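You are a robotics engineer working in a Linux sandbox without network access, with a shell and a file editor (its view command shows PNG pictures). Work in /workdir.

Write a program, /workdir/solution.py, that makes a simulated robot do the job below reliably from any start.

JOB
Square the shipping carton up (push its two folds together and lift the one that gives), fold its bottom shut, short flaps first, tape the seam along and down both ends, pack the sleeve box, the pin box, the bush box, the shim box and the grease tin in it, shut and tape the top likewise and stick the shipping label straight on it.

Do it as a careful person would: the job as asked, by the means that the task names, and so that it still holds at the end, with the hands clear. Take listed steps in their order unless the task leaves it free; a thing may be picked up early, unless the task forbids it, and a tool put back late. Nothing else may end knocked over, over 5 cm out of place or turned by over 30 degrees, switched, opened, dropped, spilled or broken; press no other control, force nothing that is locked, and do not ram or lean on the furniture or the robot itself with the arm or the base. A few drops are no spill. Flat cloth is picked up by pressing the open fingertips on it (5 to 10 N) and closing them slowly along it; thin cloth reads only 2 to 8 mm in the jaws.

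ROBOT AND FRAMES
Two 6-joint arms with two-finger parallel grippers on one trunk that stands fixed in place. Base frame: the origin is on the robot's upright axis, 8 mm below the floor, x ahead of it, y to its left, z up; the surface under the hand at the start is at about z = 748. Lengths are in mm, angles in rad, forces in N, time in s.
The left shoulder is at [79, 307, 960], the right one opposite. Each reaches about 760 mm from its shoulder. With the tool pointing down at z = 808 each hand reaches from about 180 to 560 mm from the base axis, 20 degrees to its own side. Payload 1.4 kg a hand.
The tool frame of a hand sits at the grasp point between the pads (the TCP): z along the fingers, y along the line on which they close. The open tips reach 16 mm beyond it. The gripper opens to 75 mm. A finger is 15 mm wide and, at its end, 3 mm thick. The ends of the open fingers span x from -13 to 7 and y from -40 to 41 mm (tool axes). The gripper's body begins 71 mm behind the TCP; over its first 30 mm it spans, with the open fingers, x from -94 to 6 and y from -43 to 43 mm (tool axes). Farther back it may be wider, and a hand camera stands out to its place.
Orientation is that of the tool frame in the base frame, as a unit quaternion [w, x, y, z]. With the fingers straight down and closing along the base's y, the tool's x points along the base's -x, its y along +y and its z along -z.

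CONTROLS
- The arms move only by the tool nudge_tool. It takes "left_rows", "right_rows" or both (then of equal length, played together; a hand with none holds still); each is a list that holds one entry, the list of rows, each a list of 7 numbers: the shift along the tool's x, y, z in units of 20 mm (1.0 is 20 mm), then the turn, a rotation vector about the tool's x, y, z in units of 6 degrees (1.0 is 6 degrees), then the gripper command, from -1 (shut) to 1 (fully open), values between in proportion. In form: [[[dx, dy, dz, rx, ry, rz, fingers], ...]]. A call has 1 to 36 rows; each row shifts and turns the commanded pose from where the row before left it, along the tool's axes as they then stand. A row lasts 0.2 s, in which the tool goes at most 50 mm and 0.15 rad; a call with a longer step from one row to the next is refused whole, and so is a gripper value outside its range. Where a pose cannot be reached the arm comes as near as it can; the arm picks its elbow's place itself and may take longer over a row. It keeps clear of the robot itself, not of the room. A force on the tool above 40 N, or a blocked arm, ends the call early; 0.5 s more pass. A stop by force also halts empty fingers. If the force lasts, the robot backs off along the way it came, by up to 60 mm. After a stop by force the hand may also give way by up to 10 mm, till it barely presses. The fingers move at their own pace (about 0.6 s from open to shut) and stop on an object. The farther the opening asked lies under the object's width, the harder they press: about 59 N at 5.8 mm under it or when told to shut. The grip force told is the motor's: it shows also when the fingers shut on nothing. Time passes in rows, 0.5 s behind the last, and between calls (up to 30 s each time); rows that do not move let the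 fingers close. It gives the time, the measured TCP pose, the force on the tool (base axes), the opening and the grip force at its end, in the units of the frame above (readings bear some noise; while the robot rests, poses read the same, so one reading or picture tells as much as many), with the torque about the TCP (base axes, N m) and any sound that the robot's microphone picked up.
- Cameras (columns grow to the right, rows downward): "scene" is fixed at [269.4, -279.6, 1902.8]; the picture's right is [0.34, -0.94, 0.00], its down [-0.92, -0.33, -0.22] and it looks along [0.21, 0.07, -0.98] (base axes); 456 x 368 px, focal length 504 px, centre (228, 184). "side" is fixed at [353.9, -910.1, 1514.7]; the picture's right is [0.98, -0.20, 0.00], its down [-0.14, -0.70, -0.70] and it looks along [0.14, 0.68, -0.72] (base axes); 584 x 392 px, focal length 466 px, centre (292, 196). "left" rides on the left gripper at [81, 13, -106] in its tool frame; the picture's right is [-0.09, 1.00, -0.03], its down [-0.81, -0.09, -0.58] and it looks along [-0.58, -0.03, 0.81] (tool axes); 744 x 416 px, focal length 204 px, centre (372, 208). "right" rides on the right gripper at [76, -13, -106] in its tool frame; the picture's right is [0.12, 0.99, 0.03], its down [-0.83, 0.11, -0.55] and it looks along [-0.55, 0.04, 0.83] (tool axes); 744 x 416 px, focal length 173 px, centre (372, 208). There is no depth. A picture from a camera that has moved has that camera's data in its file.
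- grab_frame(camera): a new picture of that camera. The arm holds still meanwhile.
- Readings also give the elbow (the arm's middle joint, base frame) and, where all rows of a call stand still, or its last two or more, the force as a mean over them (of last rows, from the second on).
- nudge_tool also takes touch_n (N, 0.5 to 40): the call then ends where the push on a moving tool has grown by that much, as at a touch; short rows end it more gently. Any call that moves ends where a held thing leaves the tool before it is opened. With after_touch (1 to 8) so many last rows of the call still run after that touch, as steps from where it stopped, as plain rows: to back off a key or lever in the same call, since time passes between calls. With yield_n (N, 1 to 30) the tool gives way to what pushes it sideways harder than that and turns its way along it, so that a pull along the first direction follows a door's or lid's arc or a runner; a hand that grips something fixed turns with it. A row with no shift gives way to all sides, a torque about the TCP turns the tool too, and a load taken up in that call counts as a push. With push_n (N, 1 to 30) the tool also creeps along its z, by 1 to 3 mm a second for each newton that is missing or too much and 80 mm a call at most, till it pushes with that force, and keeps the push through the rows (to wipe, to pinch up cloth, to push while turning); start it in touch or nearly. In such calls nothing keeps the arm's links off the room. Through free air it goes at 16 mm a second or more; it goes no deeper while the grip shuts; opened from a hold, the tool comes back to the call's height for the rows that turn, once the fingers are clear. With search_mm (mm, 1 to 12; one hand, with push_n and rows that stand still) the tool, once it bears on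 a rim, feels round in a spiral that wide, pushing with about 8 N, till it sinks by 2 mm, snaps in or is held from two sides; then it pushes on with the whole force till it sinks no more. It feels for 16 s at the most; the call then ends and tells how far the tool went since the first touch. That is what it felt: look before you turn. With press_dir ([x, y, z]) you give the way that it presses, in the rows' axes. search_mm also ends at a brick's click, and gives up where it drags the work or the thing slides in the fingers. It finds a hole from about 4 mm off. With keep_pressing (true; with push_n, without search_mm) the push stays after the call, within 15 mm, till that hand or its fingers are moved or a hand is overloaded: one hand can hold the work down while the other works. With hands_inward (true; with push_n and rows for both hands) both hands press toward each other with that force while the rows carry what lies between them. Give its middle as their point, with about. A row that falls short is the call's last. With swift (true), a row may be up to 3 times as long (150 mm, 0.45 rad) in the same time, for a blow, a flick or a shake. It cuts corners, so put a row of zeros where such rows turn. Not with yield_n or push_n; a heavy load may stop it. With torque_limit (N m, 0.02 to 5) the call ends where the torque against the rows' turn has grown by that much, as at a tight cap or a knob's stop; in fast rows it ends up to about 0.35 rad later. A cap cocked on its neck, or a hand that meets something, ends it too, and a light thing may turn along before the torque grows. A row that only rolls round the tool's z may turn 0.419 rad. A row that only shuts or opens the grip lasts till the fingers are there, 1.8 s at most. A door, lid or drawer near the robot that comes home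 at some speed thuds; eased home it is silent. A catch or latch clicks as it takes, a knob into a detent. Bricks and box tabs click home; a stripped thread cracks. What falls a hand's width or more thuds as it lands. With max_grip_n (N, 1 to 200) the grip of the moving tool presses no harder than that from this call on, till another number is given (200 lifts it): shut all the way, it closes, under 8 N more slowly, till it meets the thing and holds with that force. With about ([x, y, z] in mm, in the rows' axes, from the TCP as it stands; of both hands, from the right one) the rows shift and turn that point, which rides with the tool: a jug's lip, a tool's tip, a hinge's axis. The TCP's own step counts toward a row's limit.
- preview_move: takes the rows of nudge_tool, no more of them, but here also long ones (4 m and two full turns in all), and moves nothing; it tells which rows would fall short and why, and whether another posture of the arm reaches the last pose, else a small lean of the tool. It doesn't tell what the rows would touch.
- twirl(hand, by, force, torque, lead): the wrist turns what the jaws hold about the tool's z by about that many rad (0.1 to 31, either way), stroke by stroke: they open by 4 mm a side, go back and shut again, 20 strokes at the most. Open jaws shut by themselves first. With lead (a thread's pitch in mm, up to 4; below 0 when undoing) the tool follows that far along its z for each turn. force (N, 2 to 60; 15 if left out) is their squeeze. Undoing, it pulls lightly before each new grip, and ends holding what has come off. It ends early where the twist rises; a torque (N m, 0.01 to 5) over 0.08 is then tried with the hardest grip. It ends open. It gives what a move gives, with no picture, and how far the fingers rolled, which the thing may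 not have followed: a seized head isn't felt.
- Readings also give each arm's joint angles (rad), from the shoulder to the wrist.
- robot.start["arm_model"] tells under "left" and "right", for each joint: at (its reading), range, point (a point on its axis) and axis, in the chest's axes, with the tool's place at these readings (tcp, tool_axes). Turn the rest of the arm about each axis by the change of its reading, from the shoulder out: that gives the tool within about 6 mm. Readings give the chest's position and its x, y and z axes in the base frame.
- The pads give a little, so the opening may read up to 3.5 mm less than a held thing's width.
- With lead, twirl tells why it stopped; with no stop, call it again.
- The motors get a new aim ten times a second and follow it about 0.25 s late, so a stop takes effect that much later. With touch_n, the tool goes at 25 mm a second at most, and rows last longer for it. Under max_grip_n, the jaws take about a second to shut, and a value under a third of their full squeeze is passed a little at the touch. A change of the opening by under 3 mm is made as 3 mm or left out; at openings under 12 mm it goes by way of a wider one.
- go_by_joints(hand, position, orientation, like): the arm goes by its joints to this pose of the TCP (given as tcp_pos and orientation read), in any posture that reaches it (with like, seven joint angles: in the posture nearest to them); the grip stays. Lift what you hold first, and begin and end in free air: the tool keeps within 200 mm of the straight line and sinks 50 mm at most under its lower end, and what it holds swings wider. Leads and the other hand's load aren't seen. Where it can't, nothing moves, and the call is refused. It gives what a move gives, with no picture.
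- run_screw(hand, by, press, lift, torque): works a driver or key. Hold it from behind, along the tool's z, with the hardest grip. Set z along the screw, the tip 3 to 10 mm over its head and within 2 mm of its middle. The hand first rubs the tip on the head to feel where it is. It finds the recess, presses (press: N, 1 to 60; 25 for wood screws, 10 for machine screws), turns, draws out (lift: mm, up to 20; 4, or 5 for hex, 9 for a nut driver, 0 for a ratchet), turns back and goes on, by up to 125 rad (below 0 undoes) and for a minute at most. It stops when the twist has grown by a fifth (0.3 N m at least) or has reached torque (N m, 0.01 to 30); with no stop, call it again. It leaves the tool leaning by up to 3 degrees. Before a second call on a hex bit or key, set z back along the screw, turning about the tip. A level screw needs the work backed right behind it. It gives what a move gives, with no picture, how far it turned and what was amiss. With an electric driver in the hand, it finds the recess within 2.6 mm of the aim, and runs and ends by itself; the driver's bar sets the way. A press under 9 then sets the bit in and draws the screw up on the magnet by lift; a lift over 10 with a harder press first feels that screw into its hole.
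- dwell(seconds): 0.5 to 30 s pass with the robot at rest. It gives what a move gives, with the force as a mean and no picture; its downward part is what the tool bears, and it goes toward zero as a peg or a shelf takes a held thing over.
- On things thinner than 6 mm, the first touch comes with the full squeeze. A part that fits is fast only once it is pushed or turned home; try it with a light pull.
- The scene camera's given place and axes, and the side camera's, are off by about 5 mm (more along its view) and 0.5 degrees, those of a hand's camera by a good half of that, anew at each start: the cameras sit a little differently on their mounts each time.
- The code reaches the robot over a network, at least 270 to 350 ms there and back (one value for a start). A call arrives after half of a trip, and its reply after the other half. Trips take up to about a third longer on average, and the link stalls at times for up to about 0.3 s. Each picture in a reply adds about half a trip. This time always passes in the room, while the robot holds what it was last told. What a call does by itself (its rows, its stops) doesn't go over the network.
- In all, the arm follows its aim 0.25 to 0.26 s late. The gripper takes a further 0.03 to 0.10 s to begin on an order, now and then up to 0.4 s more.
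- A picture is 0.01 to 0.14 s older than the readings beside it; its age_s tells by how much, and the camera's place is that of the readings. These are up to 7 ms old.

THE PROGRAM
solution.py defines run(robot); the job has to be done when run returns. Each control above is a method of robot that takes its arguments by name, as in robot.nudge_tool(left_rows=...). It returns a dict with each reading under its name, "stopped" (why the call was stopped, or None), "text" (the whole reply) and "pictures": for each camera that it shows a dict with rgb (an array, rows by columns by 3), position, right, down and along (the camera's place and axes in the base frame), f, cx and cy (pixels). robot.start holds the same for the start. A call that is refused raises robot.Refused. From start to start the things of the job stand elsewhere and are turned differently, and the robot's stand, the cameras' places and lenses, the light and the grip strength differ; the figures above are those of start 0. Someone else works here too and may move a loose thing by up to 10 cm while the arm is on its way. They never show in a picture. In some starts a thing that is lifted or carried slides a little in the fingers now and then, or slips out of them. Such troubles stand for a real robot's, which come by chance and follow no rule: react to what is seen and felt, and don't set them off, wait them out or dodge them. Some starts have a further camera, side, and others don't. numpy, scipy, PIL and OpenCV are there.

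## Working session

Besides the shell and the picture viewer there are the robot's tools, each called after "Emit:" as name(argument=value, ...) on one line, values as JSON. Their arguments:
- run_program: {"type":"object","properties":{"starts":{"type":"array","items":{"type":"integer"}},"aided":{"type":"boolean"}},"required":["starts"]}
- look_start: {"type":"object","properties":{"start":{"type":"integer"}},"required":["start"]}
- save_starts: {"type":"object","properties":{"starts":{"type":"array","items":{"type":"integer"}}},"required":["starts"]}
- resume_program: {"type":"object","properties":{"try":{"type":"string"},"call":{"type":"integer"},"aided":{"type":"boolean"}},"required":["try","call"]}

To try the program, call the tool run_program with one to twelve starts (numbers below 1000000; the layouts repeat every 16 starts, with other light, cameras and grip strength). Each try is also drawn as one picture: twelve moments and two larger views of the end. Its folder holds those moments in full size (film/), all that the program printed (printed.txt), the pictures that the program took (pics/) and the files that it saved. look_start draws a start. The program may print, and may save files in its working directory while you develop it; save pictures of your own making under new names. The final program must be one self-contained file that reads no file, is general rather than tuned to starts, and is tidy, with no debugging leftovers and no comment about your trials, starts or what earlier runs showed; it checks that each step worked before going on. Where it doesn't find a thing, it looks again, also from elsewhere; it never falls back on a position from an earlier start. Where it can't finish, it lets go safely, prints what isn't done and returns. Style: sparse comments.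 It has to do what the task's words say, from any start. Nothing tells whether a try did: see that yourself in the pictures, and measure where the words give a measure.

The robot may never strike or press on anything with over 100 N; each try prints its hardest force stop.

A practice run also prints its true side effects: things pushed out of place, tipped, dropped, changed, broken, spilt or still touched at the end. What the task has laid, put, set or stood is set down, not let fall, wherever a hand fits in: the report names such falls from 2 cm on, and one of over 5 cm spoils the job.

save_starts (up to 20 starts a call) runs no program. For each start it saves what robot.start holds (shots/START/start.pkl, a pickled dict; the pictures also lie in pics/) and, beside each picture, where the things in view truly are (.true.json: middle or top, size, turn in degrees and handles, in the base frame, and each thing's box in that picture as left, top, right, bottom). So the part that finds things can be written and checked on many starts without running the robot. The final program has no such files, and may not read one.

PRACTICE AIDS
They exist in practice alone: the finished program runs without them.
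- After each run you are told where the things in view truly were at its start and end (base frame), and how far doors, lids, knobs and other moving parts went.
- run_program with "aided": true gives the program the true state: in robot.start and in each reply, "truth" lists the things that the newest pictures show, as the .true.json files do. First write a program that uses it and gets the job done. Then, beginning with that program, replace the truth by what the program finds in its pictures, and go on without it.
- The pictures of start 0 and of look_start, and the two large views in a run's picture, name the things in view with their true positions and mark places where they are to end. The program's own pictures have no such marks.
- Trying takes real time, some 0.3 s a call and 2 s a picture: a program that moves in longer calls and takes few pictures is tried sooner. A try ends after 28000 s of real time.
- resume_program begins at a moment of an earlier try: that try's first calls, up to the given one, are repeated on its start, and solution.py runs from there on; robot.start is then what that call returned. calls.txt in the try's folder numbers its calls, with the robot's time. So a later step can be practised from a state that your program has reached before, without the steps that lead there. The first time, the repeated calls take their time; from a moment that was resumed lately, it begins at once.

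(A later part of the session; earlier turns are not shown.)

```bash
cd /workdir && cat src/motion.py src/plan.py
```

```text
TIP = vec(2, 0, 15.5)
FINGER_EDGE = TIP, EY
NO_PUSH = np.zeros(3)


class Arm:
    """One arm's wanted pose, and the command that gets the soft joints there against friction and load."""

    idle, edge, load = False, FINGER_EDGE, None

    def __init__(self, side, rig, reply):
        self.side, self.rig = side, rig
        self.read(reply)
        self.opening = self.gap
        self.unload()
        self.relax()

    @property
    def aim(self):
        return self.rig.tool(self.side, self.wanted)

    @property
    def p(self):
        return self.rig.tool(self.side, self.joints)[0]

    @property
    def R(self):
        return self.rig.tool(self.side, self.joints)[1]

    @property
    def tip(self):
        return self.p + self.R @ self.edge[0]

    def read(self, reply):
        self.joints = np.delete(vec(*reply[self.side + "_joint angles"]), 2)
        self.gap = reply[self.side + "_finger_gap"]
        self.force = vec(*reply.get(self.side + "_mean force", reply[self.side + "_ft_force"]))

    def unload(self):
        self.load, self.burden, self.carried = None, (0.0, np.zeros(3)), np.zeros((0, 4))

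    def relax(self):
        self.push = np.zeros(3)
        self.wanted = self.command = self.joints
        self.lead = np.zeros(6)

    def friction(self):
        load = np.abs(gravity(self.side, self.wanted))
        return (vec(5, 4, 4, 7, 7, 9) + vec(0, 1.9, 1.7, 5, 22, 0) * load) / 1000

    def step(self, p, R, opening, push):
        q = self.rig.posture(self.side, p, R)
        band = np.maximum(self.friction(), np.abs(self.lead) - 0.3 * np.abs(q - self.wanted))
        self.lead = np.clip(self.lead + 5 * (q - self.wanted), -band, band)
        ahead = WRIST_DELAY * (q - self.wanted)
        self.wanted, self.opening, self.push, self.idle = q, opening, push, False
        return np.r_[np.clip(q + ahead + self.lead + self.strain(q, R, push), *(LIMITS + (0.02, -0.02)).T), opening]

    def strain(self, q, R, push):
        weight, centre = self.burden
        wrench = np.r_[push + weight * EZ, cross(R @ centre, weight * EZ) + cross(R @ self.edge[0], push)]
        return wrench @ jacobian(self.side, q) / 1000 * (1 / STIFFNESS + GEAR_GIVE)

    def correct(self):
        miss = self.wanted - self.joints
        lead = np.where(miss * self.lead > 0, self.lead + miss, 0.7 * np.sign(miss) * self.friction())
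        lead = np.sign(miss) * np.clip(np.abs(lead), 0.7 * self.friction(), 3 * self.friction() + 0.01)
        self.lead = np.where(np.abs(miss) > vec(2, 2, 2, 4, 4, 10) / 1000, lead, self.lead)

    def row(self, order):
        (p, R), (p2, R2) = forward(self.side, self.command), forward(self.side, order)
        return [*(R.T @ (p2 - p) / 20).tolist(), *(turn_of(R.T @ R2) / (6 * DEG)).tolist(),
                float(np.clip(order[6] / 37.5 - 1, -1, 1))]


class Body:
    def __init__(self, robot):
        self.robot, self.last = robot, robot.start
        self.rig = Rig(robot.start)
        self.arms = {side: Arm(side, self.rig, robot.start) for side in SIGN}
        self.left, self.right = self.arms["left"], self.arms["right"]

    def view(self, camera):
        return View(self.rig, camera, self.robot.grab_frame(camera=camera)["pictures"][camera])

    def play(self, tracks, **options):
        """Plays equally long lists of (position, rotation, opening, push); gives the reason of a stop."""
        arms = [self.arms[side] for side in tracks]
        rows = []
        for steps in zip(*tracks.values()):
            orders = [arm.step(*step) for arm, step in zip(arms, steps)]
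            whole = np.array([arm.row(order) for arm, order in zip(arms, orders)])
            size = np.linalg.norm(whole[:, :6].reshape(-1, 2, 3), axis=2) / (2.35, 1.35)
            for remaining in range(1 + int(size.max()), 0, -1):
                rows.append([])
                for arm, order in zip(arms, orders):
                    part = np.r_[arm.command + (order[:6] - arm.command) / remaining, order[6]]
                    rows[-1].append(arm.row(part))
                    arm.command = part[:6]
        for first in range(0, len(rows), 36):
            batch = zip(*rows[first:first + 36])
            self.last = self.robot.nudge_tool(**{side + "_rows": [list(own)] for side, own in zip(tracks, batch)},
                                              **options)
            for arm in self.arms.values():
                arm.read(self.last)
            stop = self.last["stopped"] or "out of reach" * ("out of reach" in self.last["text"])
            if stop:
                for arm in arms:
                    arm.relax()
                    if stop == "out of reach":
                        self.anchor(arm)
            for arm in self.arms.values():
                if arm.load and arm.gap < arm.load.width - 9:
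                    raise Missed(f"the {arm.load.name} has slipped out of the fingers")
            if stop:
                return stop

    def anchor(self, arm):
        """Makes the command known again after a call that fell short."""
        p, R = forward(arm.side, arm.command)
        try:
            self.last = self.robot.go_by_joints(hand=arm.side, position=p.tolist(), like=np.insert(arm.command, 2, 0).tolist(),
                                                orientation=np.roll(Rotation.from_matrix(R).as_quat(), 1).tolist())
        except self.robot.Refused:
            return
        arm.read(self.last)

    def move(self, speed=150, spin=0.6, rest=0, **request):
        """Goes straight through the waypoints given as left= and right=; see at()."""
        paths = {side: request.pop(side) for side in SIGN if side in request}
        paths = {side: [path] if isinstance(path, tuple) else path for side, path in paths.items()}
        tracks = {side: [] for side in paths}
        here = {side: (*self.arms[side].aim, self.arms[side].opening, self.arms[side].push) for side in paths}
        for k in range(max(map(len, paths.values()))):
            goal = {side: [old if new is None else new for old, new in zip(here[side], at(*path[min(k, len(path) - 1)]))]
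                    for side, path in paths.items()}
            twist = {side: turn_of(here[side][1].T @ goal[side][1]) for side in paths}
            seconds = max(max(np.linalg.norm(goal[s][0] - here[s][0]) / speed, np.linalg.norm(twist[s]) / spin,
                              np.linalg.norm(goal[s][3] - here[s][3]) / 20) for s in paths)
            count = max(1, math.ceil(seconds / 0.2 - 1e-6))
            for side in paths:
                (p, R, _, push), (p2, _, opening, push2) = here[side], goal[side]
                tracks[side] += [(p + t * (p2 - p), R @ turn(t * twist[side]), opening, push + t * (push2 - push))
                                 for t in np.arange(1, count + 1) / count]
            here = goal
        return self.play({side: track + track[-1:] * rest for side, track in tracks.items()}, **request)

    def go(self, arm, *path, **options):
        return self.move(**{arm.side: list(path)}, **options)

    def both(self, path, **options):
        return self.move(**{side: [poses[side] for poses in path] for side in SIGN}, **options)

    def grip(self, arm, opening, **options):
        return self.go(arm, at(opening=opening), **options)

    def settle(self, *arms, within=1.5, tries=4):
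        for _ in range(tries):
            arms = [arm for arm in arms if np.linalg.norm(arm.p - arm.aim[0]) > within]
            if not arms:
                break
            for arm in arms:
                arm.correct()
            self.move(rest=1, **{arm.side: at() for arm in arms})

    def swing(self, **paths):
        """Goes through free air by these waypoints, with evenly turning joints."""
        tracks = {}
        for side, path in paths.items():
            q, opening, track = self.arms[side].wanted, self.arms[side].opening, []
            for point in [path] if isinstance(path, tuple) else path:
                p, R, new, _ = at(*point)
                opening = opening if new is None else new
                change = self.rig.posture(side, p, R) - q
                twists = np.array([jacobian(side, q + t * change) @ change for t in (0, 0.5, 1)])
                count = 1 + int((np.linalg.norm(twists.reshape(3, 2, 3), axis=2) / (44, 0.13)).max())
                track += [(*self.rig.tool(side, q + t * change), opening, np.zeros(3))
                          for t in np.arange(1, count + 1) / count]
                q = q + change
            tracks[side] = track
        count = max(map(len, tracks.values())) + 2
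        return self.play({side: track + track[-1:] * (count - len(track)) for side, track in tracks.items()})


def at(p=None, R=None, opening=None, push=None):
    """A waypoint: pose, opening (mm) and the force (N) to exert there. What is left out stays as it is."""
    return p, R, opening, push


def hand(ahead, tilt=0.0, lean=0.0, roll=0.0):
    """The tool pointing down, rolled, leant to the left and then tilted toward the level direction ahead (degrees)."""
    return frame(EZ, ahead) @ turn(-tilt * DEG * EY) @ turn(lean * DEG * EX) @ turn(math.pi * EY) @ turn(roll * DEG * EZ)


def tip_at(point, R, opening=0, tip=TIP):
    return point - R @ tip, R, opening


def shifted(pose, shift):
    return (pose[0] + shift, *pose[1:])


def level(heading):
    return vec(math.cos(heading * DEG), math.sin(heading * DEG), 0)
FINGER = np.vstack([np.linspace((5.5, 1.5, 14, 1.5), (2, 5.5, -20, 5.5), 7), np.linspace((-1.5, 1.5, 14, 1.5), (-28, 5.5, -20, 5.5), 8),
                    np.linspace((-13, 5, -15, 5), (-22, 9, -40, 9), 3), np.linspace((0, 7, -30, 7), (-8, 16, -58, 16), 3),
                    np.linspace((-36, 7, -30, 7), (-45, 16, -58, 16), 3), [(-28, 16, -58, 16), (-62, 10, -54, 10), (-82, 10, -62, 10)]])
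PALM = np.vstack([[(x, y, -81, 14) for x in np.linspace(-85, -4, 5) for y in np.linspace(-34, 34, 4)],
                  np.linspace((-44, 0, -105, 31), (-44, 0, -185, 33), 4), np.linspace((0, 0, -127, 13), (70, 0, -127, 13), 5)])


@functools.lru_cache
def hand_balls(opening):
    """The hand as balls (x, y, z, radius) in the tool's axes."""
    finger = FINGER + (0, opening / 2, 0, 0)
    return np.vstack([finger, finger * (1, -1, 1, 1), PALM, [(88, y, -120, 20) for y in (-14, 14)]])


def arm_balls(side, q):
    shoulder, elbow, wrist, hand = arm_points(side, q)
    radial, pitch = vec(math.cos(q[0]), SIGN[side] * math.sin(q[0]), 0), q[1] + q[2]
    bow = elbow - 60 * (math.cos(pitch) * radial - math.sin(pitch) * EZ)
    motor = hand - 67 * (math.cos(pitch + q[3]) * radial - math.sin(pitch + q[3]) * EZ)
    shares = np.arange(7)[:, None] / 6
    points = np.vstack([shoulder + shares * (elbow - shoulder), bow + shares * (wrist - bow), (wrist + motor) / 2, motor,
                        (wrist + hand) / 2, (60, -300 * SIGN[side], 930)])
    return np.column_stack([points, [48] + [38] * 5 + [46] + [36] * 8 + [30, 36, 45]])


def placed(balls, p, R):
    return np.column_stack([p + balls[:, :3] @ R.T, balls[:, 3]])


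class Room:
    """Blocks that the arms have to keep off."""

    def __init__(self, *groups):
        blocks = np.concatenate([np.reshape(blocks, (-1, 8, 3)) for blocks in groups])
        edges = (blocks[:, (4, 2, 1)] - blocks[:, :1]).swapaxes(0, 1)
        self.half = np.linalg.norm(edges, axis=2, keepdims=True) / 2
        self.axes = edges / self.half / 2
        self.middle = (self.axes * blocks[:, 0]).sum(2, keepdims=True) + self.half

    def distance(self, balls):
        return self.distances(balls).min()

    def distances(self, balls):
        beyond = np.abs(self.axes @ balls[:, :3].T - self.middle) - self.half
        return (np.sqrt((np.maximum(beyond, 0) ** 2).sum(0)) + np.minimum(beyond.max(0), 0)).min(0) - balls[:, 3]


def ball_distance(a, b):
    return (cdist(a[:, :3], b[:, :3]) - a[:, 3:] - b[:, 3]).min()


LINK_ROOM = vec(0, 0, 0, 20)
STAND = Room([block(vec(-150, -460, 500), 280 * EX, 920 * EY, 402 * EZ)])


def self_distance(hand, links):
    """How far an arm stays from the stand and from its own shoulder."""
    return min(STAND.distance(hand) - 3, STAND.distance(links[7:-1]) - 28, ball_distance(hand, links[[0, 1, 2, 3, 4, -1]]) + 8)


class Planner(Body):
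    def balls(self, arm, q, opening=None):
        own = np.vstack([hand_balls(arm.opening if opening is None else opening), arm.carried])
        return placed(own, *self.rig.tool(arm.side, q, weight=0)), arm_balls(arm.side, q)

    def partner(self, arm):
        return self.left if arm is self.right else self.right

    def judge(self, arm, blocks, opening=None):
        """A function that tells how far a posture stays from the blocks, the stand and the other arm."""
        room, partner = Room(blocks), self.partner(arm)
        hand2, links2 = self.balls(partner, partner.wanted)
        others = np.vstack([hand2, links2 + LINK_ROOM])

        def clearance(q):
            hand, links = self.balls(arm, q, opening)
            return min(room.distance(np.vstack([hand, links[7:-1]])), self_distance(hand, links),
                       ball_distance(np.vstack([hand, links + LINK_ROOM]), others))
        return clearance

    def comfort(self, blocks, poses, clutter, floor):
        """How freely the arms stand at these poses: 1 is ample, under 0 they touch something or fall short."""
        postures = {side: self.rig.posture(side, *pose[:2], exact=False) for side, pose in poses.items()}
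        worst = min(map(margin, postures.values())) / 0.3
        if worst <= floor:
            return worst
        room, real, commanded = Room(blocks, clutter), [], []
        for side, q in postures.items():
            arm, (p, R, opening, push) = self.arms[side], at(*poses[side])
            own = np.vstack([hand_balls(opening), arm.carried])
            from_tips = np.linalg.norm((own[:, :3] - arm.edge[0]) @ (np.eye(3) - np.outer(*2 * arm.edge[1:])), axis=1)
            hand, links = placed(own, p, R), arm_balls(side, q)
            worst = min(worst, (room.distances(hand) / np.clip(0.12 * from_tips, 1, 15))[from_tips > 14].min(),
                        room.distance(links[7:-1]) / 20, self_distance(hand, links) / 20)
            real.append(np.vstack([hand, links + LINK_ROOM]))
            if push is not None and push.any():
                q = q + arm.strain(q, R, push)
                worst = min(worst, margin(q) / 0.15)
                commanded.append(np.vstack([placed(own, *forward(side, q)), arm_balls(side, q) + LINK_ROOM]))
        if len(commanded) > 1 and self.right.load:
            worst = min(worst, (ball_distance(*commanded) - 8) / 20)
        return min(worst, ball_distance(*real) / 20) if len(real) > 1 else worst

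    def search(self, plan, low, high, clutter, targets=(0.7, 0.5, 0.35, 0.25, 0.2)):
        """Varies the style of a plan, which yields blocks with poses or ratings, till it is comfortable."""
        clutter = np.array(clutter)

        def rate(style, bound):
            cost, worst = 0.0, 1.0
            for step in plan(*style):
                if isinstance(step, tuple):
                    step = self.comfort(*step, clutter, 1 - (bound - cost) ** (1 / 8))
                cost, worst = cost + max(0, 1 - step) ** 8, min(worst, step)
                if cost >= 0.9999 * bound:
                    return math.inf, worst
            return cost, worst

        low, high, chance = vec(*low), vec(*high), np.random.default_rng(0)
        results, seeds, size = [], [(low + high) / 2], len(low)
        for enough in targets:
            lowest, stride = math.inf, None
            for attempt in range(len(seeds) + 60 * size):
                if attempt < len(seeds):
                    style = seeds[attempt]
                else:
                    if stride is None:
                        reach = min(attempt / 100 + 0.05, chance.choice([0.02, 0.06, 0.15, 0.5]))
                        stride = chance.normal(0, reach, size) * (chance.permutation(size) <= chance.integers(size))
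                    style = np.clip(best + (high - low) * stride, low, high)
                cost, worst = rate(style, lowest)
                if cost < lowest:
                    best, lowest, value = style, cost, worst
                else:
                    stride = None
                if value >= 0.9:
                    break
            results.append((value, *best))
            if max(results)[0] >= enough:
                break
            seeds = chance.uniform(low, high, (25 * size, size))
        return max(results)

    def swept(self, steps, side):
        """The balls of one arm at all poses of a plan."""
        poses = [step[1][side] for step in steps if isinstance(step, tuple) and side in step[1]]
        return np.vstack([np.zeros((0, 4))] + [part for p, R, opening, *_ in poses
                                               for part in self.balls(self.arms[side], self.rig.posture(side, p, R), opening)])

    def adopt(self, plan, found, what, least=0.1):
        """The style that was found for a plan. An idle arm makes way for it."""
        value, *style = found
        note(what, vec(*style), round(value, 2), explain(plan(*style), value))
        if value < least:
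            raise NoRoom(f"there is no room to {what}")
        for arm in self.arms.values():
            other = self.swept(plan(*style), self.partner(arm).side)
            if arm.idle and len(other) and ball_distance(np.vstack(self.balls(arm, arm.wanted)), other) < 60:
                self.withdraw(arm)
        return style

    def route(self, arm, goal, clearance, ample):
        start, side = arm.wanted, arm.side
        ends = [(forward(side, q)[0], min(clearance(q) - 1.5, ample)) for q in (start, goal)]

        def free(a, b):
            count = 2 + int(np.abs((b - a) * (500, 500, 400, 250, 180, 120)).max() / 14)
            for t in sorted(np.arange(1, count + 1) / count, key=lambda t: (t * 2.618) % 1):
                q = a + t * (b - a)
                p = forward(side, q)[0]
                if clearance(q) < min(ample, *(room + 0.2 * np.linalg.norm(p - end) for end, room in ends)):
                    return False
            return True

        if free(start, goal):
            return [goal]
        chance = np.random.default_rng(0)
        trees = [[(start, None)], [(goal, None)]]
        for attempt in range(600):
            own, far = trees[attempt % 2], trees[1 - attempt % 2]
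            node = own[0 if attempt < 8 else chance.integers(len(own))]
            p, R = forward(side, node[0])
            wild = min(1, attempt // 2 / 12)
            lift = EZ * chance.uniform(1 - wild, 1) - R[:, 2] * chance.uniform(0, wild) + chance.normal(0, 0.4 * wild, 3)
            q = inverse(side, p + 90 * lift, R)
            q = q + chance.uniform(0, wild) * (far[0][0] - q) * (chance.random(6) < 0.3)
            q = np.clip(q, LIMITS[:, 0] + (0.08, 0.08, 0.55, 0.08, 0.08, 0.08), LIMITS[:, 1] - 0.08)
            if not free(node[0], q):
                continue
            own.append((q, node))
            for target in sorted(far, key=lambda n: np.abs(n[0] - q).sum())[:2]:
                if free(q, target[0]):
                    halves = []
                    for link in (own[-1], target):
                        halves.append([])
                        while link:
                            halves[-1].append(link[0])
                            link = link[1]
                    path = halves[attempt % 2][::-1] + halves[1 - attempt % 2]
                    for k in range(len(path) - 2, 0, -1):
                        if free(path[k - 1], path[k + 1]):
                            del path[k]
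                    return path[1:]
        return None

    def travel(self, arm, p, R, opening=None, blocks=None):
        """Goes round everything to a pose."""
        goal, partner = self.rig.posture(arm.side, p, R), self.partner(arm)
        if margin(goal) < -0.02:
            raise Failure(f"the {arm.side} arm does not reach {p.round()}")
        arm.idle = False
        for attempt in range(3):
            gap = ball_distance(np.vstack(self.balls(arm, goal)), np.vstack(self.balls(partner, partner.wanted)))
            if partner.idle and (attempt or gap < 50):
                self.withdraw(partner)
            clearance = self.judge(arm, self.obstacles() if blocks is None else blocks, opening)
            path = clearance(goal) > -6 and self.route(arm, goal, clearance, 18 + 6 * attempt)
            if path and not self.swing(**{arm.side: [(*self.rig.tool(arm.side, q), opening) for q in path]}):
                return
            note("travel again", arm.side, bool(path), round(clearance(arm.wanted)), round(clearance(goal)))
        raise Failure(f"the {arm.side} arm finds no free way to {p.round()}")

    def withdraw(self, *arms):
        for arm in arms:
            s = SIGN[arm.side]
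            home = vec(270, -430 * s, 1000)
            if np.linalg.norm(arm.aim[0] - home) > 20:
                self.travel(arm, home, turn(-0.45 * s * EZ) @ turn(2.9 * EY))
```

```bash
cd /workdir && cat src/things.py src/vision.py
```

```text
CARD, LENGTH, WIDTH, FLAP, INSET = 3.7, 220.0, 150.0, 76.4, 3.0
HALF_HEIGHT = (48.1, 44.1, 48.1, 44.1)
CARTON_RIM = BROWN, ROOM


def panels(opening, flaps=np.zeros((2, 4))):
    """Walls and flaps, seen from the front wall's outer middle: x along it, y to the top, z to the back wall."""
    side = WIDTH * vec(math.cos(opening), 0, math.sin(opening))
    a, b = vec(-LENGTH / 2, 0, CARD), vec(LENGTH / 2, 0, CARD)
    creases = [a, b, b + side, a + side, a]
    bodies = []
    for k, half in enumerate(HALF_HEIGHT):
        run = creases[k + 1] - creases[k]
        along = unit(run)
        out = vec(along[2], 0, -along[0])
        bodies.append(block(creases[k] - half * EY, run, 2 * half * EY, CARD * out))
        for end, angles in zip((-EY, EY), flaps):
            c, s = math.cos(angles[k]), math.sin(angles[k])
            face = s * end + c * out
            bodies.append(block(creases[k] + INSET * along + half * end + CARD / 2 * (out - face),
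                                run - 2 * INSET * along, FLAP * (c * end - s * out), CARD * face))
    return np.array(bodies)


def flat_carton(x):
    return vec(x[0], x[1], 0) + panels(2 * DEG) @ turn(x[2] * EZ).T


def on_flap(hinge, angle, radius, off):
    (_, middle, out), c, s = hinge, math.cos(angle * DEG), math.sin(angle * DEG)
    return middle + radius * (c * EZ - s * out) + (CARD / 2 + off) * (s * EZ + c * out)


class Carton:
    """Its middle and axes (as in panels), its opening and its flaps: bottom, top by front, right, back, left."""

    def __init__(self, p, R, opening=2):
        self.p, self.R, self.opening, self.flaps = p, R, opening * DEG, np.zeros((2, 4))

    def bodies(self, opening=None, flaps=None):
        own = panels(self.opening if opening is None else opening, self.flaps if flaps is None else flaps)
        return self.p + (own - own[::3].mean((0, 1))) @ self.R.T

    def solid(self):
        bodies = self.bodies()
        return np.insert(np.linspace(bodies[:, :4:2], bodies[:, 4::2], 7).reshape(-1, 3), 3, 4, axis=1)

    def origin(self):
        return self.bodies()[0].mean(0) - CARD / 2 * self.R[:, 2]

    @property
    def upper(self):
        return int(self.R[2, 1] > 0)

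    @property
    def seam(self):
        """The long direction, to the right."""
        return self.R[:, 0] * np.sign(-self.R[1, 0])

    @property
    def ahead(self):
        return cross(EZ, self.seam)

    def placed(self, x, y, heading, table, tip=0):
        """The same carton, tipped away (degrees) and set down elsewhere."""
        other = copy.copy(self)
        other.R = turn(self.turn_to(heading) * EZ) @ turn(-tip * DEG * self.seam) @ self.R
        other.p = vec(x, y, table + self.p[2] - other.bodies()[..., 2].min())
        return other

    def turn_to(self, heading):
        return wrap(heading * DEG - math.atan2(self.ahead[1], self.ahead[0]))

    def hinge(self, toward):
        """The number, crease middle and outward direction of the upper flap that faces this way."""
        walls = self.bodies()[::3]
        k = int(np.argmax((walls[:, 1] - walls[:, 0]) @ toward))
        return k, walls[k].mean(0) + HALF_HEIGHT[k] * EZ, unit(walls[k, 1] - walls[k, 0])

    def track(self, views, shift=8, opening=0.05, flaps=0.0):
        def shape(x):
            bodies = (self.bodies(x[3], x[4:].reshape(2, 4)) - self.p) @ turn(x[2] * EZ).T
            return bodies + (x[0], x[1], -bodies[..., 2].min())

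        guess = np.r_[self.p[:2], 0, self.opening, self.flaps.ravel()]
        spread = np.r_[shift, shift, shift / 100, opening, np.ravel(flaps + 0 * self.flaps)] + 1e-3
        x, seen = fit(views, shape, guess, spread, CARTON_RIM, (20, 14, 9, 6, 4, 2.5, 2.5))
        self.p = shape(x)[::3].mean((0, 1)) + views[0].rig.table * EZ
        self.R, self.opening, self.flaps = turn(x[2] * EZ) @ self.R, x[3], x[4:].reshape(2, 4)
        note("track", self.p, (x - guess)[:3] / (1, 1, DEG), x[3:] / DEG, round(seen, 2))
        return seen


def cuboid(x, y, z):
    low, high = np.transpose([x, y, z])
    return low + CORNERS * (high - low)


def cylinder(x, y, radius, z):
    angles = np.arange(20) * math.pi / 10
    return np.array([(x + radius * math.cos(a), y + radius * math.sin(a), end) for a in angles for end in z])


class Thing:
    """A rigid thing on the table. Its shape is what the arms keep off, its looks are what the cameras find."""

    grip, cell, ground, scale = 200, 5, TABLE | BROWN, 1.0

    def bodies(self):
        return self.p + self.scale * np.array(self.shape) @ self.R.T

    def solid(self):
        return placed(self.balls, self.p, self.R)

    def moved(self, p, R):
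        other = copy.copy(self)
        other.p, other.R = p, R
        return other

    def held(self, hold, opening, up=0):
        return self.p + self.R @ hold[0] + up * EZ, self.R @ hold[1], opening

    def field(self, views, points):
        return evidence(views, points, self.colour, self.ground, 2)

    def seek(self, views, centre, reach, allowed):
        """Takes the likeliest place within reach of a point, and tells how well it matches."""
        table = views[0].rig.table
        grid = level_grid(vec(*centre[:2], table + self.level), reach, self.cell)
        score, x, y, yaw = match(self.field(views, grid), grid, [self.scale * body for body in self.looks],
                                 np.array(self.yaws) * DEG, allowed(grid))
        self.p, self.R = vec(x, y, table), turn(yaw * EZ)
        return score

    def track(self, views, shift=8, growth=0.0):
        """Refines the place by the outline, and tells which share of that is seen."""
        def shape(x):
            return [vec(x[0], x[1], 0) + x[3] * body @ (turn(x[2] * EZ) @ self.R).T for body in self.looks]

        x, seen = fit(views, shape, (*self.p[:2], 0, self.scale), (shift, shift, shift / 60, growth + 1e-4),
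                      (self.colour, self.ground), (14, 10, 7, 5, 3.5, 2.5))
        self.p, self.R, self.scale = vec(x[0], x[1], views[0].rig.table), turn(x[2] * EZ) @ self.R, x[3]
        return seen


class Bench(Thing):
    """The table, with the wall to its left."""

    name, colour, ground, level, cell, yaws = "table", TABLE, ROOM | DARK | PALE, 0, 15, range(-20, 21, 2)
    looks = [cuboid((-350, 350), (-700, 700), (-25, 0))]
    shape = looks + [cuboid((-1000, 350), (900, 1000), (0, 900))]

    def inland(self, points):
        return ((350, 700) - np.abs((points - self.p) @ self.R)[..., :2]).min(-1)


class Leaflet(Thing):
    name, colour, ground, level, cell, yaws = "leaflet", PALE, ROOM, 8, 10, range(-130, -49, 4)
    looks = [block(vec(-213, 0, 0), 426 * EX, vec(0, 152, 264), vec(0, 2.6, -1.5))]
    shape = looks + [cuboid((-213, 213), (25, 400), (0, 40))]


class Label(Thing):
    """The label on its feeder; it stands out toward -y."""

    name, colour, ground, level, cell, yaws = "label", PALE, ROOM | BROWN | DARK, 75, 4, range(-150, -29, 6)
    looks = [cuboid((-38, 38), (-57, 57), (75, 75.5))]
    shape = [cuboid((-60, 60), (-33, 85), (0, 75)), cuboid((-38, 38), (-57, -30), (73, 77))]

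    def field(self, views, points):
        return (super().field(views, points) + evidence(views, points - 65 * EZ, DARK, TABLE | BROWN | PALE, 0.5)) / 2


ROLLER, HANDLE = vec(141.5, -50.5, 29), vec(-50, -17.5, 24)


class Gun(Thing):
    name, colour, level, yaws, weight = "tape gun", RED | ORANGE | YELLOW, 29, range(-180, 180, 6), 4.1
    width, wide, holds = 22, 60, ((20, -180, -32), (42, 180, 32))
    looks = [cuboid((-153, -27), (-28, -7), (10, 48)), cylinder(35, 7, 55, (4, 54))]
    shape = ([cuboid((-153, -18), (-29, -6), (0, 48)), cuboid((80, 154), (-62, -17), (0, 55))]
             + [vec(35, 7, 0) + cuboid((-55, 55), (-23, 23), (0, 57)) @ turn(a * DEG * EZ).T for a in (0, 45, 90, 135)])
    balls = np.vstack([np.linspace((-140, -17, 29, 22), (-30, -17, 29, 22), 5),
                       [(*point, 18) for point in cylinder(35, 7, 38, (19, 40)).reshape(10, 4, 3)[:, :2].reshape(-1, 3)],
                       [(x, y, z, 10) for x, y in ((141.5, -50.5), (122, -34), (100, -25)) for z in (12, 29, 46)]])

    @staticmethod
    def hold(tilt, heading, lean=0):
        return HANDLE, hand(EX, tilt, lean, 180 * (heading > 0))


class Item(Thing):
    grip, level, cell, holds = 15, 15, 3, ((-20, -180, -14), (48, 180, 14))

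    def __init__(self, name, size, hue, weight):
        self.name, self.usual_size, self.hue, self.weight, self.round = name, vec(*size), hue, weight, size[0] == size[1]
        self.colour, self.yaws = hue | PALE, [0] if self.round else range(0, 180, 9)
        self.shape = [(CORNERS - (0.5, 0.5, 0)) * size]
        self.looks = [cylinder(0, 0, size[0] / 2, (0, size[2]))] if self.round else self.shape

    @property
    def size(self):
        return self.scale * self.usual_size

    @property
    def width(self):
        return self.size[1]

    @property
    def wide(self):
        return min(75, self.width + 22)

    @property
    def balls(self):
        radius = self.size[2] / 2
        grid = [np.linspace(-1, 1, 2 + int(length / 30)) * (length / 2 - 0.7 * radius) for length in self.size[:2]]
        return np.array([(x, y, radius, radius) for x in grid[0] for y in grid[1]])

    def field(self, views, points):
        body = evidence(views, points, self.colour, YELLOW | ORANGE | RED | BLUE | self.ground, 1.5)
        weight = np.maximum(body + 0.3, 0.01)
        tinted = cv2.blur(weight * evidence(views, points, self.hue, PALE), (15, 15)) / cv2.blur(weight, (15, 15))
        usual = 0.85 if self.round or self.hue == PALE else -0.15
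        return np.minimum(body, 2.2 - 3 * np.abs(tinted - usual))

    def hold(self, tilt, heading, lean=0):
        R = hand(level(heading if self.round else 180 * (heading > 0)), tilt, lean)
        return (self.size[2] - 6 - abs(lean) / 5) * EZ - R @ vec(-1, 0, 8), R


def goods():
    return [Item("shim box", (60, 44, 26), BLUE, 0.7), Item("grease tin", (50, 50, 30), RED | ORANGE, 0.7),
            Item("sleeve box", (86, 52, 28), YELLOW, 2.0), Item("pin box", (86, 44, 28), ORANGE | RED, 2.0),
            Item("bush box", (66, 52, 32), PALE, 2.0)]
SLACK = [0.3] * 3 + [0.001] * 3, [0.8] * 3 + [0.004] * 3
CORNERS = np.array([[i, j, k] for i in (0, 1) for j in (0, 1) for k in (0, 1)], float)
BROWN, TABLE, ROOM, PALE, DARK, YELLOW, ORANGE, RED, BLUE = (1 << k for k in range(9))


def block(origin, a, b, c):
    return origin + CORNERS @ np.array([a, b, c])


def camera_pose(picture):
    U, _, V = np.linalg.svd(np.array([picture["right"], picture["down"], picture["along"]]).T)
    return vec(*picture["position"]), U @ V


def cluster(values, centre, radii=(0.18, 0.12, 0.08, 0.06)):
    for radius in radii:
        near = values[np.abs(values - centre) < radius]
        if len(near) > 100:
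            centre = complex(np.median(near.real), np.median(near.imag))
    return centre


class Rig:
    """Estimates of the joints' offsets, the seats and tints of the cameras, and the table's height."""

    PART = {"left": slice(0, 17), "right": slice(17, 34), "scene": slice(34, 40)}

    def __init__(self, start):
        self.mount, self.tints = {}, dict.fromkeys(self.PART, (0.01 - 0.06j, 0.2 - 0.34j, -0.24 - 0.23j))
        for side in SIGN:
            p, R = forward(side, np.delete(start[side + "_joint angles"], 2))
            eye, axes = camera_pose(start["pictures"][side])
            self.mount[side] = R.T @ (eye - p), R.T @ axes
        arm = [0.02, 0.03, 0.04, 0.06, 0.03, 0.035, 3, 3, 4, 0.005, 0.005, 0.005, 4, 3, 3, 0.005, 0.006]
        trunk = np.zeros((5, 41))
        trunk[:, 12:17] = trunk[:, 29:34] = np.diag([12, 5, 5, 0.01, 0.025])
        self.state = np.r_[np.zeros(40), 740.0]
        self.weight = np.linalg.inv(np.diag(vec(*arm, *arm, 5, 5, 10, 0.009, 0.009, 0.009, 8) ** 2) + trunk.T @ trunk)

    @property
    def table(self):
        return self.state[-1]

    def tool(self, side, q, state=None, weight=None):
        """Where the tool truly is at these joint readings."""
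        x = (self.state if state is None else state)[self.PART[side]]
        p, R = forward(side, q + x[:6] + GEAR_GIVE * (gravity(side, q) if weight is None else weight))
        lean, foot = turn([x[15], x[16], 0]), vec(60, 0, 900)
        return foot + x[12:15] + lean @ (p - foot), lean @ R

    def posture(self, side, p, R, exact=True):
        """The joint readings at which the tool truly has this pose."""
        x = self.state[self.PART[side]]
        lean, foot = turn([x[15], x[16], 0]), vec(60, 0, 900)
        q = inverse(side, foot + lean.T @ (p - foot - x[12:15]), lean.T @ R) - x[:6]
        return q - GEAR_GIVE * gravity(side, q) if exact else q

    def learn_tints(self, views):
        tint, light = np.array([v.tint for v in views]), np.array([v.light for v in views])
        white, card, table = self.tints[views[0].name]
        self.tints[views[0].name] = (cluster(tint[light > np.percentile(light, 96)], white),
                                     cluster(tint[(light > 40) & (tint.real > 0.08)], card),
                                     cluster(tint[(light > 50) & (tint.real < -0.1) & (tint.imag < -0.08)], table))

    def eye(self, view, state):
        x = state[self.PART[view.name]]
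        if view.name == "scene":
            return view.given[0] + x[:3], turn(x[3:]) @ view.given[1]
        p, R = self.tool(view.name, view.joints, state, view.weight)
        seat, axes = self.mount[view.name]
        return p + R @ (seat + x[6:9]), R @ turn(x[9:12]) @ axes


class View:
    def __init__(self, rig, name, picture):
        self.rig, self.name = rig, name
        self.given = camera_pose(picture)
        self.f, self.centre = picture["f"], vec(picture["cx"] - 0.5, picture["cy"] - 0.5)
        self.rgb = cv2.GaussianBlur(np.asarray(picture["rgb"], np.float32), (0, 0), 0.7)
        red, green, blue = np.moveaxis(np.log(self.rgb + 6), 2, 0)
        self.tint, self.light = red - green + 1j * (blue - green), self.rgb.mean(2)
        if name in SIGN:
            seat, axes = rig.mount[name]
            R = self.given[1] @ axes.T
            self.joints = inverse(name, self.given[0] - R @ seat, R)
            self.weight = gravity(name, self.joints)
        self.p, self.R = rig.eye(self, rig.state)

    def colours(self):
        """The colours that each pixel may have, as bits."""
        white, card, table = self.rig.tints[self.name]
        step, tint = abs(card - white), self.tint - white
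        hue, strength, lit = np.angle(tint, deg=True), np.abs(tint) / step, self.light > 22
        green = (np.abs(self.tint - table) < 0.36 * step) & lit
        usual = np.median(self.light[green] if green.mean() > 0.02 else self.light)
        tests = [(np.abs(self.tint - card) < 0.5 * step) & lit, green, (tint.real < -0.33 * step) & lit | green,
                 (strength < 0.42) & (self.light > usual), (strength < 0.8) & (self.light < 0.75 * usual) & ~green,
                 (np.abs(hue + 84) < 19) & (strength > 1.55), (np.abs(hue + 44) < 25) & (strength > 1.7),
                 (np.abs(hue - 4) < 27) & (strength > 1.2), (np.abs(hue - 135) < 27) & (strength > 1)]
        return sum(test.astype(np.uint16) << k for k, test in enumerate(tests))

    def colours_at(self, pixels):
        index = np.clip(np.rint(pixels), 0, np.array(self.light.shape[::-1]) - 1).astype(int)
        return self.colours[index[..., 1], index[..., 0]] * self.shows(pixels, 0)

    def project(self, points):
        d = (points - self.p) @ self.R
        return d[..., :2] / np.maximum(d[..., 2:], 5) * self.f + self.centre

    def ray(self, pixels):
        d = (pixels - self.centre) / self.f
        return d @ self.R.T[:2] + self.R[:, 2]

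    def on_level(self, pixels, z):
        d = self.ray(pixels)
        return self.p + d * (z - self.p[2]) / np.minimum(d[..., 2:], -1e-3)

    def shows(self, pixels, border=2):
        return ((pixels >= border) & (pixels < np.array(self.rgb.shape[1::-1]) - 1 - border)).all(-1)

    def sample(self, pixels):
        pixels = pixels.astype(np.float32)
        return cv2.remap(self.rgb, pixels[..., 0], pixels[..., 1], cv2.INTER_LINEAR, borderMode=cv2.BORDER_CONSTANT)


def level_grid(centre, reach, cell):
    steps = np.arange(-(reach // cell), reach // cell + 1) * cell
    return centre + steps[None, :, None] * EX + steps[:, None, None] * EY


def evidence(views, points, inside, outside, doubt=1):
    """From 1 where the views show these points in one kind of colour, to -1 for the other."""
    colours = np.array([view.colours_at(view.project(points)) for view in views])
    pro = (colours & inside > 0).sum(0)
    contra = doubt * ((colours & outside > 0) & (colours & inside == 0)).sum(0)
    return ((pro - contra) / (pro + contra + 0.3)).astype(np.float32)


def match(field, grid, bodies, yaws, allowed=True):
    """The score, place and yaw at which the bodies' footprint stands out best from a field on a level grid."""
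    cell = grid[0, 1, 0] - grid[0, 0, 0]
    half = int(max(np.linalg.norm(body[:, :2], axis=1).max() for body in bodies) / cell) + 5
    results = []
    for yaw in yaws:
        inner = np.zeros((2 * half + 1,) * 2, np.uint8)
        for body in bodies:
            cv2.fillConvexPoly(inner, cv2.convexHull(np.rint((body @ turn(yaw * EZ).T)[:, :2] / cell + half).astype(np.int32)), 1)
        ring = cv2.dilate(inner, np.ones((7, 7), np.uint8)) - inner
        scores = cv2.filter2D(field, -1, (2 * inner / inner.sum() - ring / ring.sum()) / 3, borderType=cv2.BORDER_CONSTANT)
        best = np.unravel_index(np.where(allowed, scores, -1).argmax(), scores.shape)
        results.append((scores[best], *grid[best][:2], yaw))
    return max(results)


def outline(view, bodies, spacing=5):
    """Points on the common outline of convex bodies: two corners, the share between them and the normal."""
    found, hulls, first = [], [], 0
    for body in bodies:
        pixels = view.project(body)
        depth = (body - view.p) @ view.R[:, 2]
        a = cv2.convexHull(pixels.astype(np.float32), returnPoints=False)[:, 0]
        b = np.roll(a, -1)
        length = np.linalg.norm(pixels[b] - pixels[a], axis=1) + 1e-9
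        normals = (pixels[b] - pixels[a])[:, ::-1] * (1, -1) / length[:, None]
        hulls.append((normals, (normals * pixels[a]).sum(1)))
        for i, j, count, normal in zip(a, b, np.minimum(length / spacing + 0.5, 40).astype(int), normals):
            if min(depth[i], depth[j]) > 5:
                found += [(first + i, first + j, (k + 0.5) / count, *normal) for k in range(count)]
        first += len(body)
    found = np.array(found).reshape(-1, 5)
    pixels = view.project(between(np.vstack(bodies), found)) + 0.05 * found[:, 3:]
    keep = view.shows(pixels, 3)
    for normals, distances in hulls:
        keep &= (pixels @ normals.T - distances).max(1) > 0
    return found[keep]


def between(corners, marks):
    a, b = corners[..., marks[:, 0].astype(int), :], corners[..., marks[:, 1].astype(int), :]
    return a + marks[:, 2:3] * (b - a)


def find_edges(view, pixels, normals, reach, rim):
    """How far along each normal the nearest fitting edge lies, and whether there is one."""
    steps = np.arange(-math.ceil(reach) - 3, math.ceil(reach) + 3.1, 0.5)
    lines = pixels[:, None] + steps[:, None] * normals[:, None]
    colours, kinds = view.sample(lines), view.colours_at(lines)
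    inner, outer = colours[:, :-12], colours[:, 12:]
    slope = ((colours[:, 4:-8] - colours[:, 8:-4]) * (inner - outer)).sum(2)
    slope /= np.linalg.norm(inner - outer, axis=2) + 1
    peak = (kinds[:, 1:-13] & rim[0] > 0) & (kinds[:, 13:-1] & rim[1] > 0) & (kinds[:, 13:-1] & rim[0] == 0)
    peak &= (slope[:, 1:-1] >= slope[:, :-2]) & (slope[:, 1:-1] > slope[:, 2:])
    best = (peak * slope[:, 1:-1] / (1 + (steps[7:-7] / reach) ** 2)).argmax(1)
    rows = np.arange(len(pixels))
    before, top, after = (slope[rows, best + k] for k in range(3))
    return steps[best + 7] + 0.25 * (before - after) / np.minimum(before - 2 * top + after, -1e-3), peak[rows, best]


def fit(views, shape, guess, spread, rim, reaches, learn=False):
    """Fits the parameters of a shape, and with learn the rig's, to its outline; gives them and the share seen."""
    rig, guess = views[0].rig, np.asarray(guess, float)
    size, fixed = len(guess), len(rig.state)
    start = np.r_[rig.state, guess, np.zeros(6 * len(views))]
    prior = np.diag(np.r_[np.full(fixed, 1e-3), spread, np.ravel([SLACK[view.name in SIGN] for view in views])] ** -2.0)
    if learn:
        prior[:fixed, :fixed] = rig.weight
    x, own = start.copy(), slice(fixed, fixed + size)
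    for reach in reaches:
        table = x[fixed - 1] * EZ
        bodies = [body + table for body in shape(x[own])]
        corners = np.vstack(bodies)
        motion = np.array([0 * corners + EZ] + [(np.vstack(shape(x[own] + d)) + table - corners) / 1e-4
                                                for d in 1e-4 * np.eye(size)])
        systems, seen, expected = [], 0, 1
        for k, view in enumerate(views):
            free = fixed + size + 6 * k + np.arange(6)
            part = np.arange(fixed)[rig.PART[view.name] if learn else slice(0)]
            p, R = rig.eye(view, x)
            nudged = [rig.eye(view, x[:fixed] + 1e-5 * (np.arange(fixed) == i)) for i in part]
            twists = np.reshape([np.r_[p2 - p, (R2 @ R.T)[(2, 0, 1), (1, 2, 0)]] for p2, R2 in nudged], (-1, 6)) / 1e-5
            view.p, view.R = p + x[free[:3]], turn(x[free[3:]]) @ R
            marks = outline(view, bodies)
            expected += len(marks)
            if not len(marks):
                continue
            miss, found = find_edges(view, view.project(between(corners, marks)), marks[:, 3:], reach, rim)
            marks, miss = marks[found], miss[found]
            seen += np.sum(np.abs(miss) < 1.2)
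            arm = between(corners, marks) - view.p
            d = arm @ view.R
            pull = np.c_[marks[:, 3:], -(marks[:, 3:] * d[:, :2]).sum(1) / d[:, 2]] * view.f / d[:, 2:] @ view.R.T
            by_eye = -np.c_[pull, np.cross(arm, pull)]
            J = np.c_[by_eye @ twists.T, (between(motion, marks) * pull).sum(2).T, by_eye]
            systems.append((np.r_[part, fixed - 1:fixed + size, free], J, miss))
        step = np.zeros(len(x))
        for scale in (reach, reach / 2, reach / 4, reach / 5):
            H, g = prior.copy(), prior @ (start - x)
            for index, J, miss in systems:
                weight = 1 / (1 + ((miss - J @ step[index]) / scale) ** 2) / max(0.7, reach / 5) ** 2
                H[np.ix_(index, index)] += J.T * weight @ J
                g[index] += J.T @ (weight * miss)
            step = np.linalg.solve(H, g)
        x += step
    if learn:
        rig.state, rig.weight = x[:fixed], np.linalg.inv(np.linalg.inv(H)[:fixed, :fixed])
    for view in views:
        view.p, view.R = rig.eye(view, rig.state)
    return x[own], seen / expected
```

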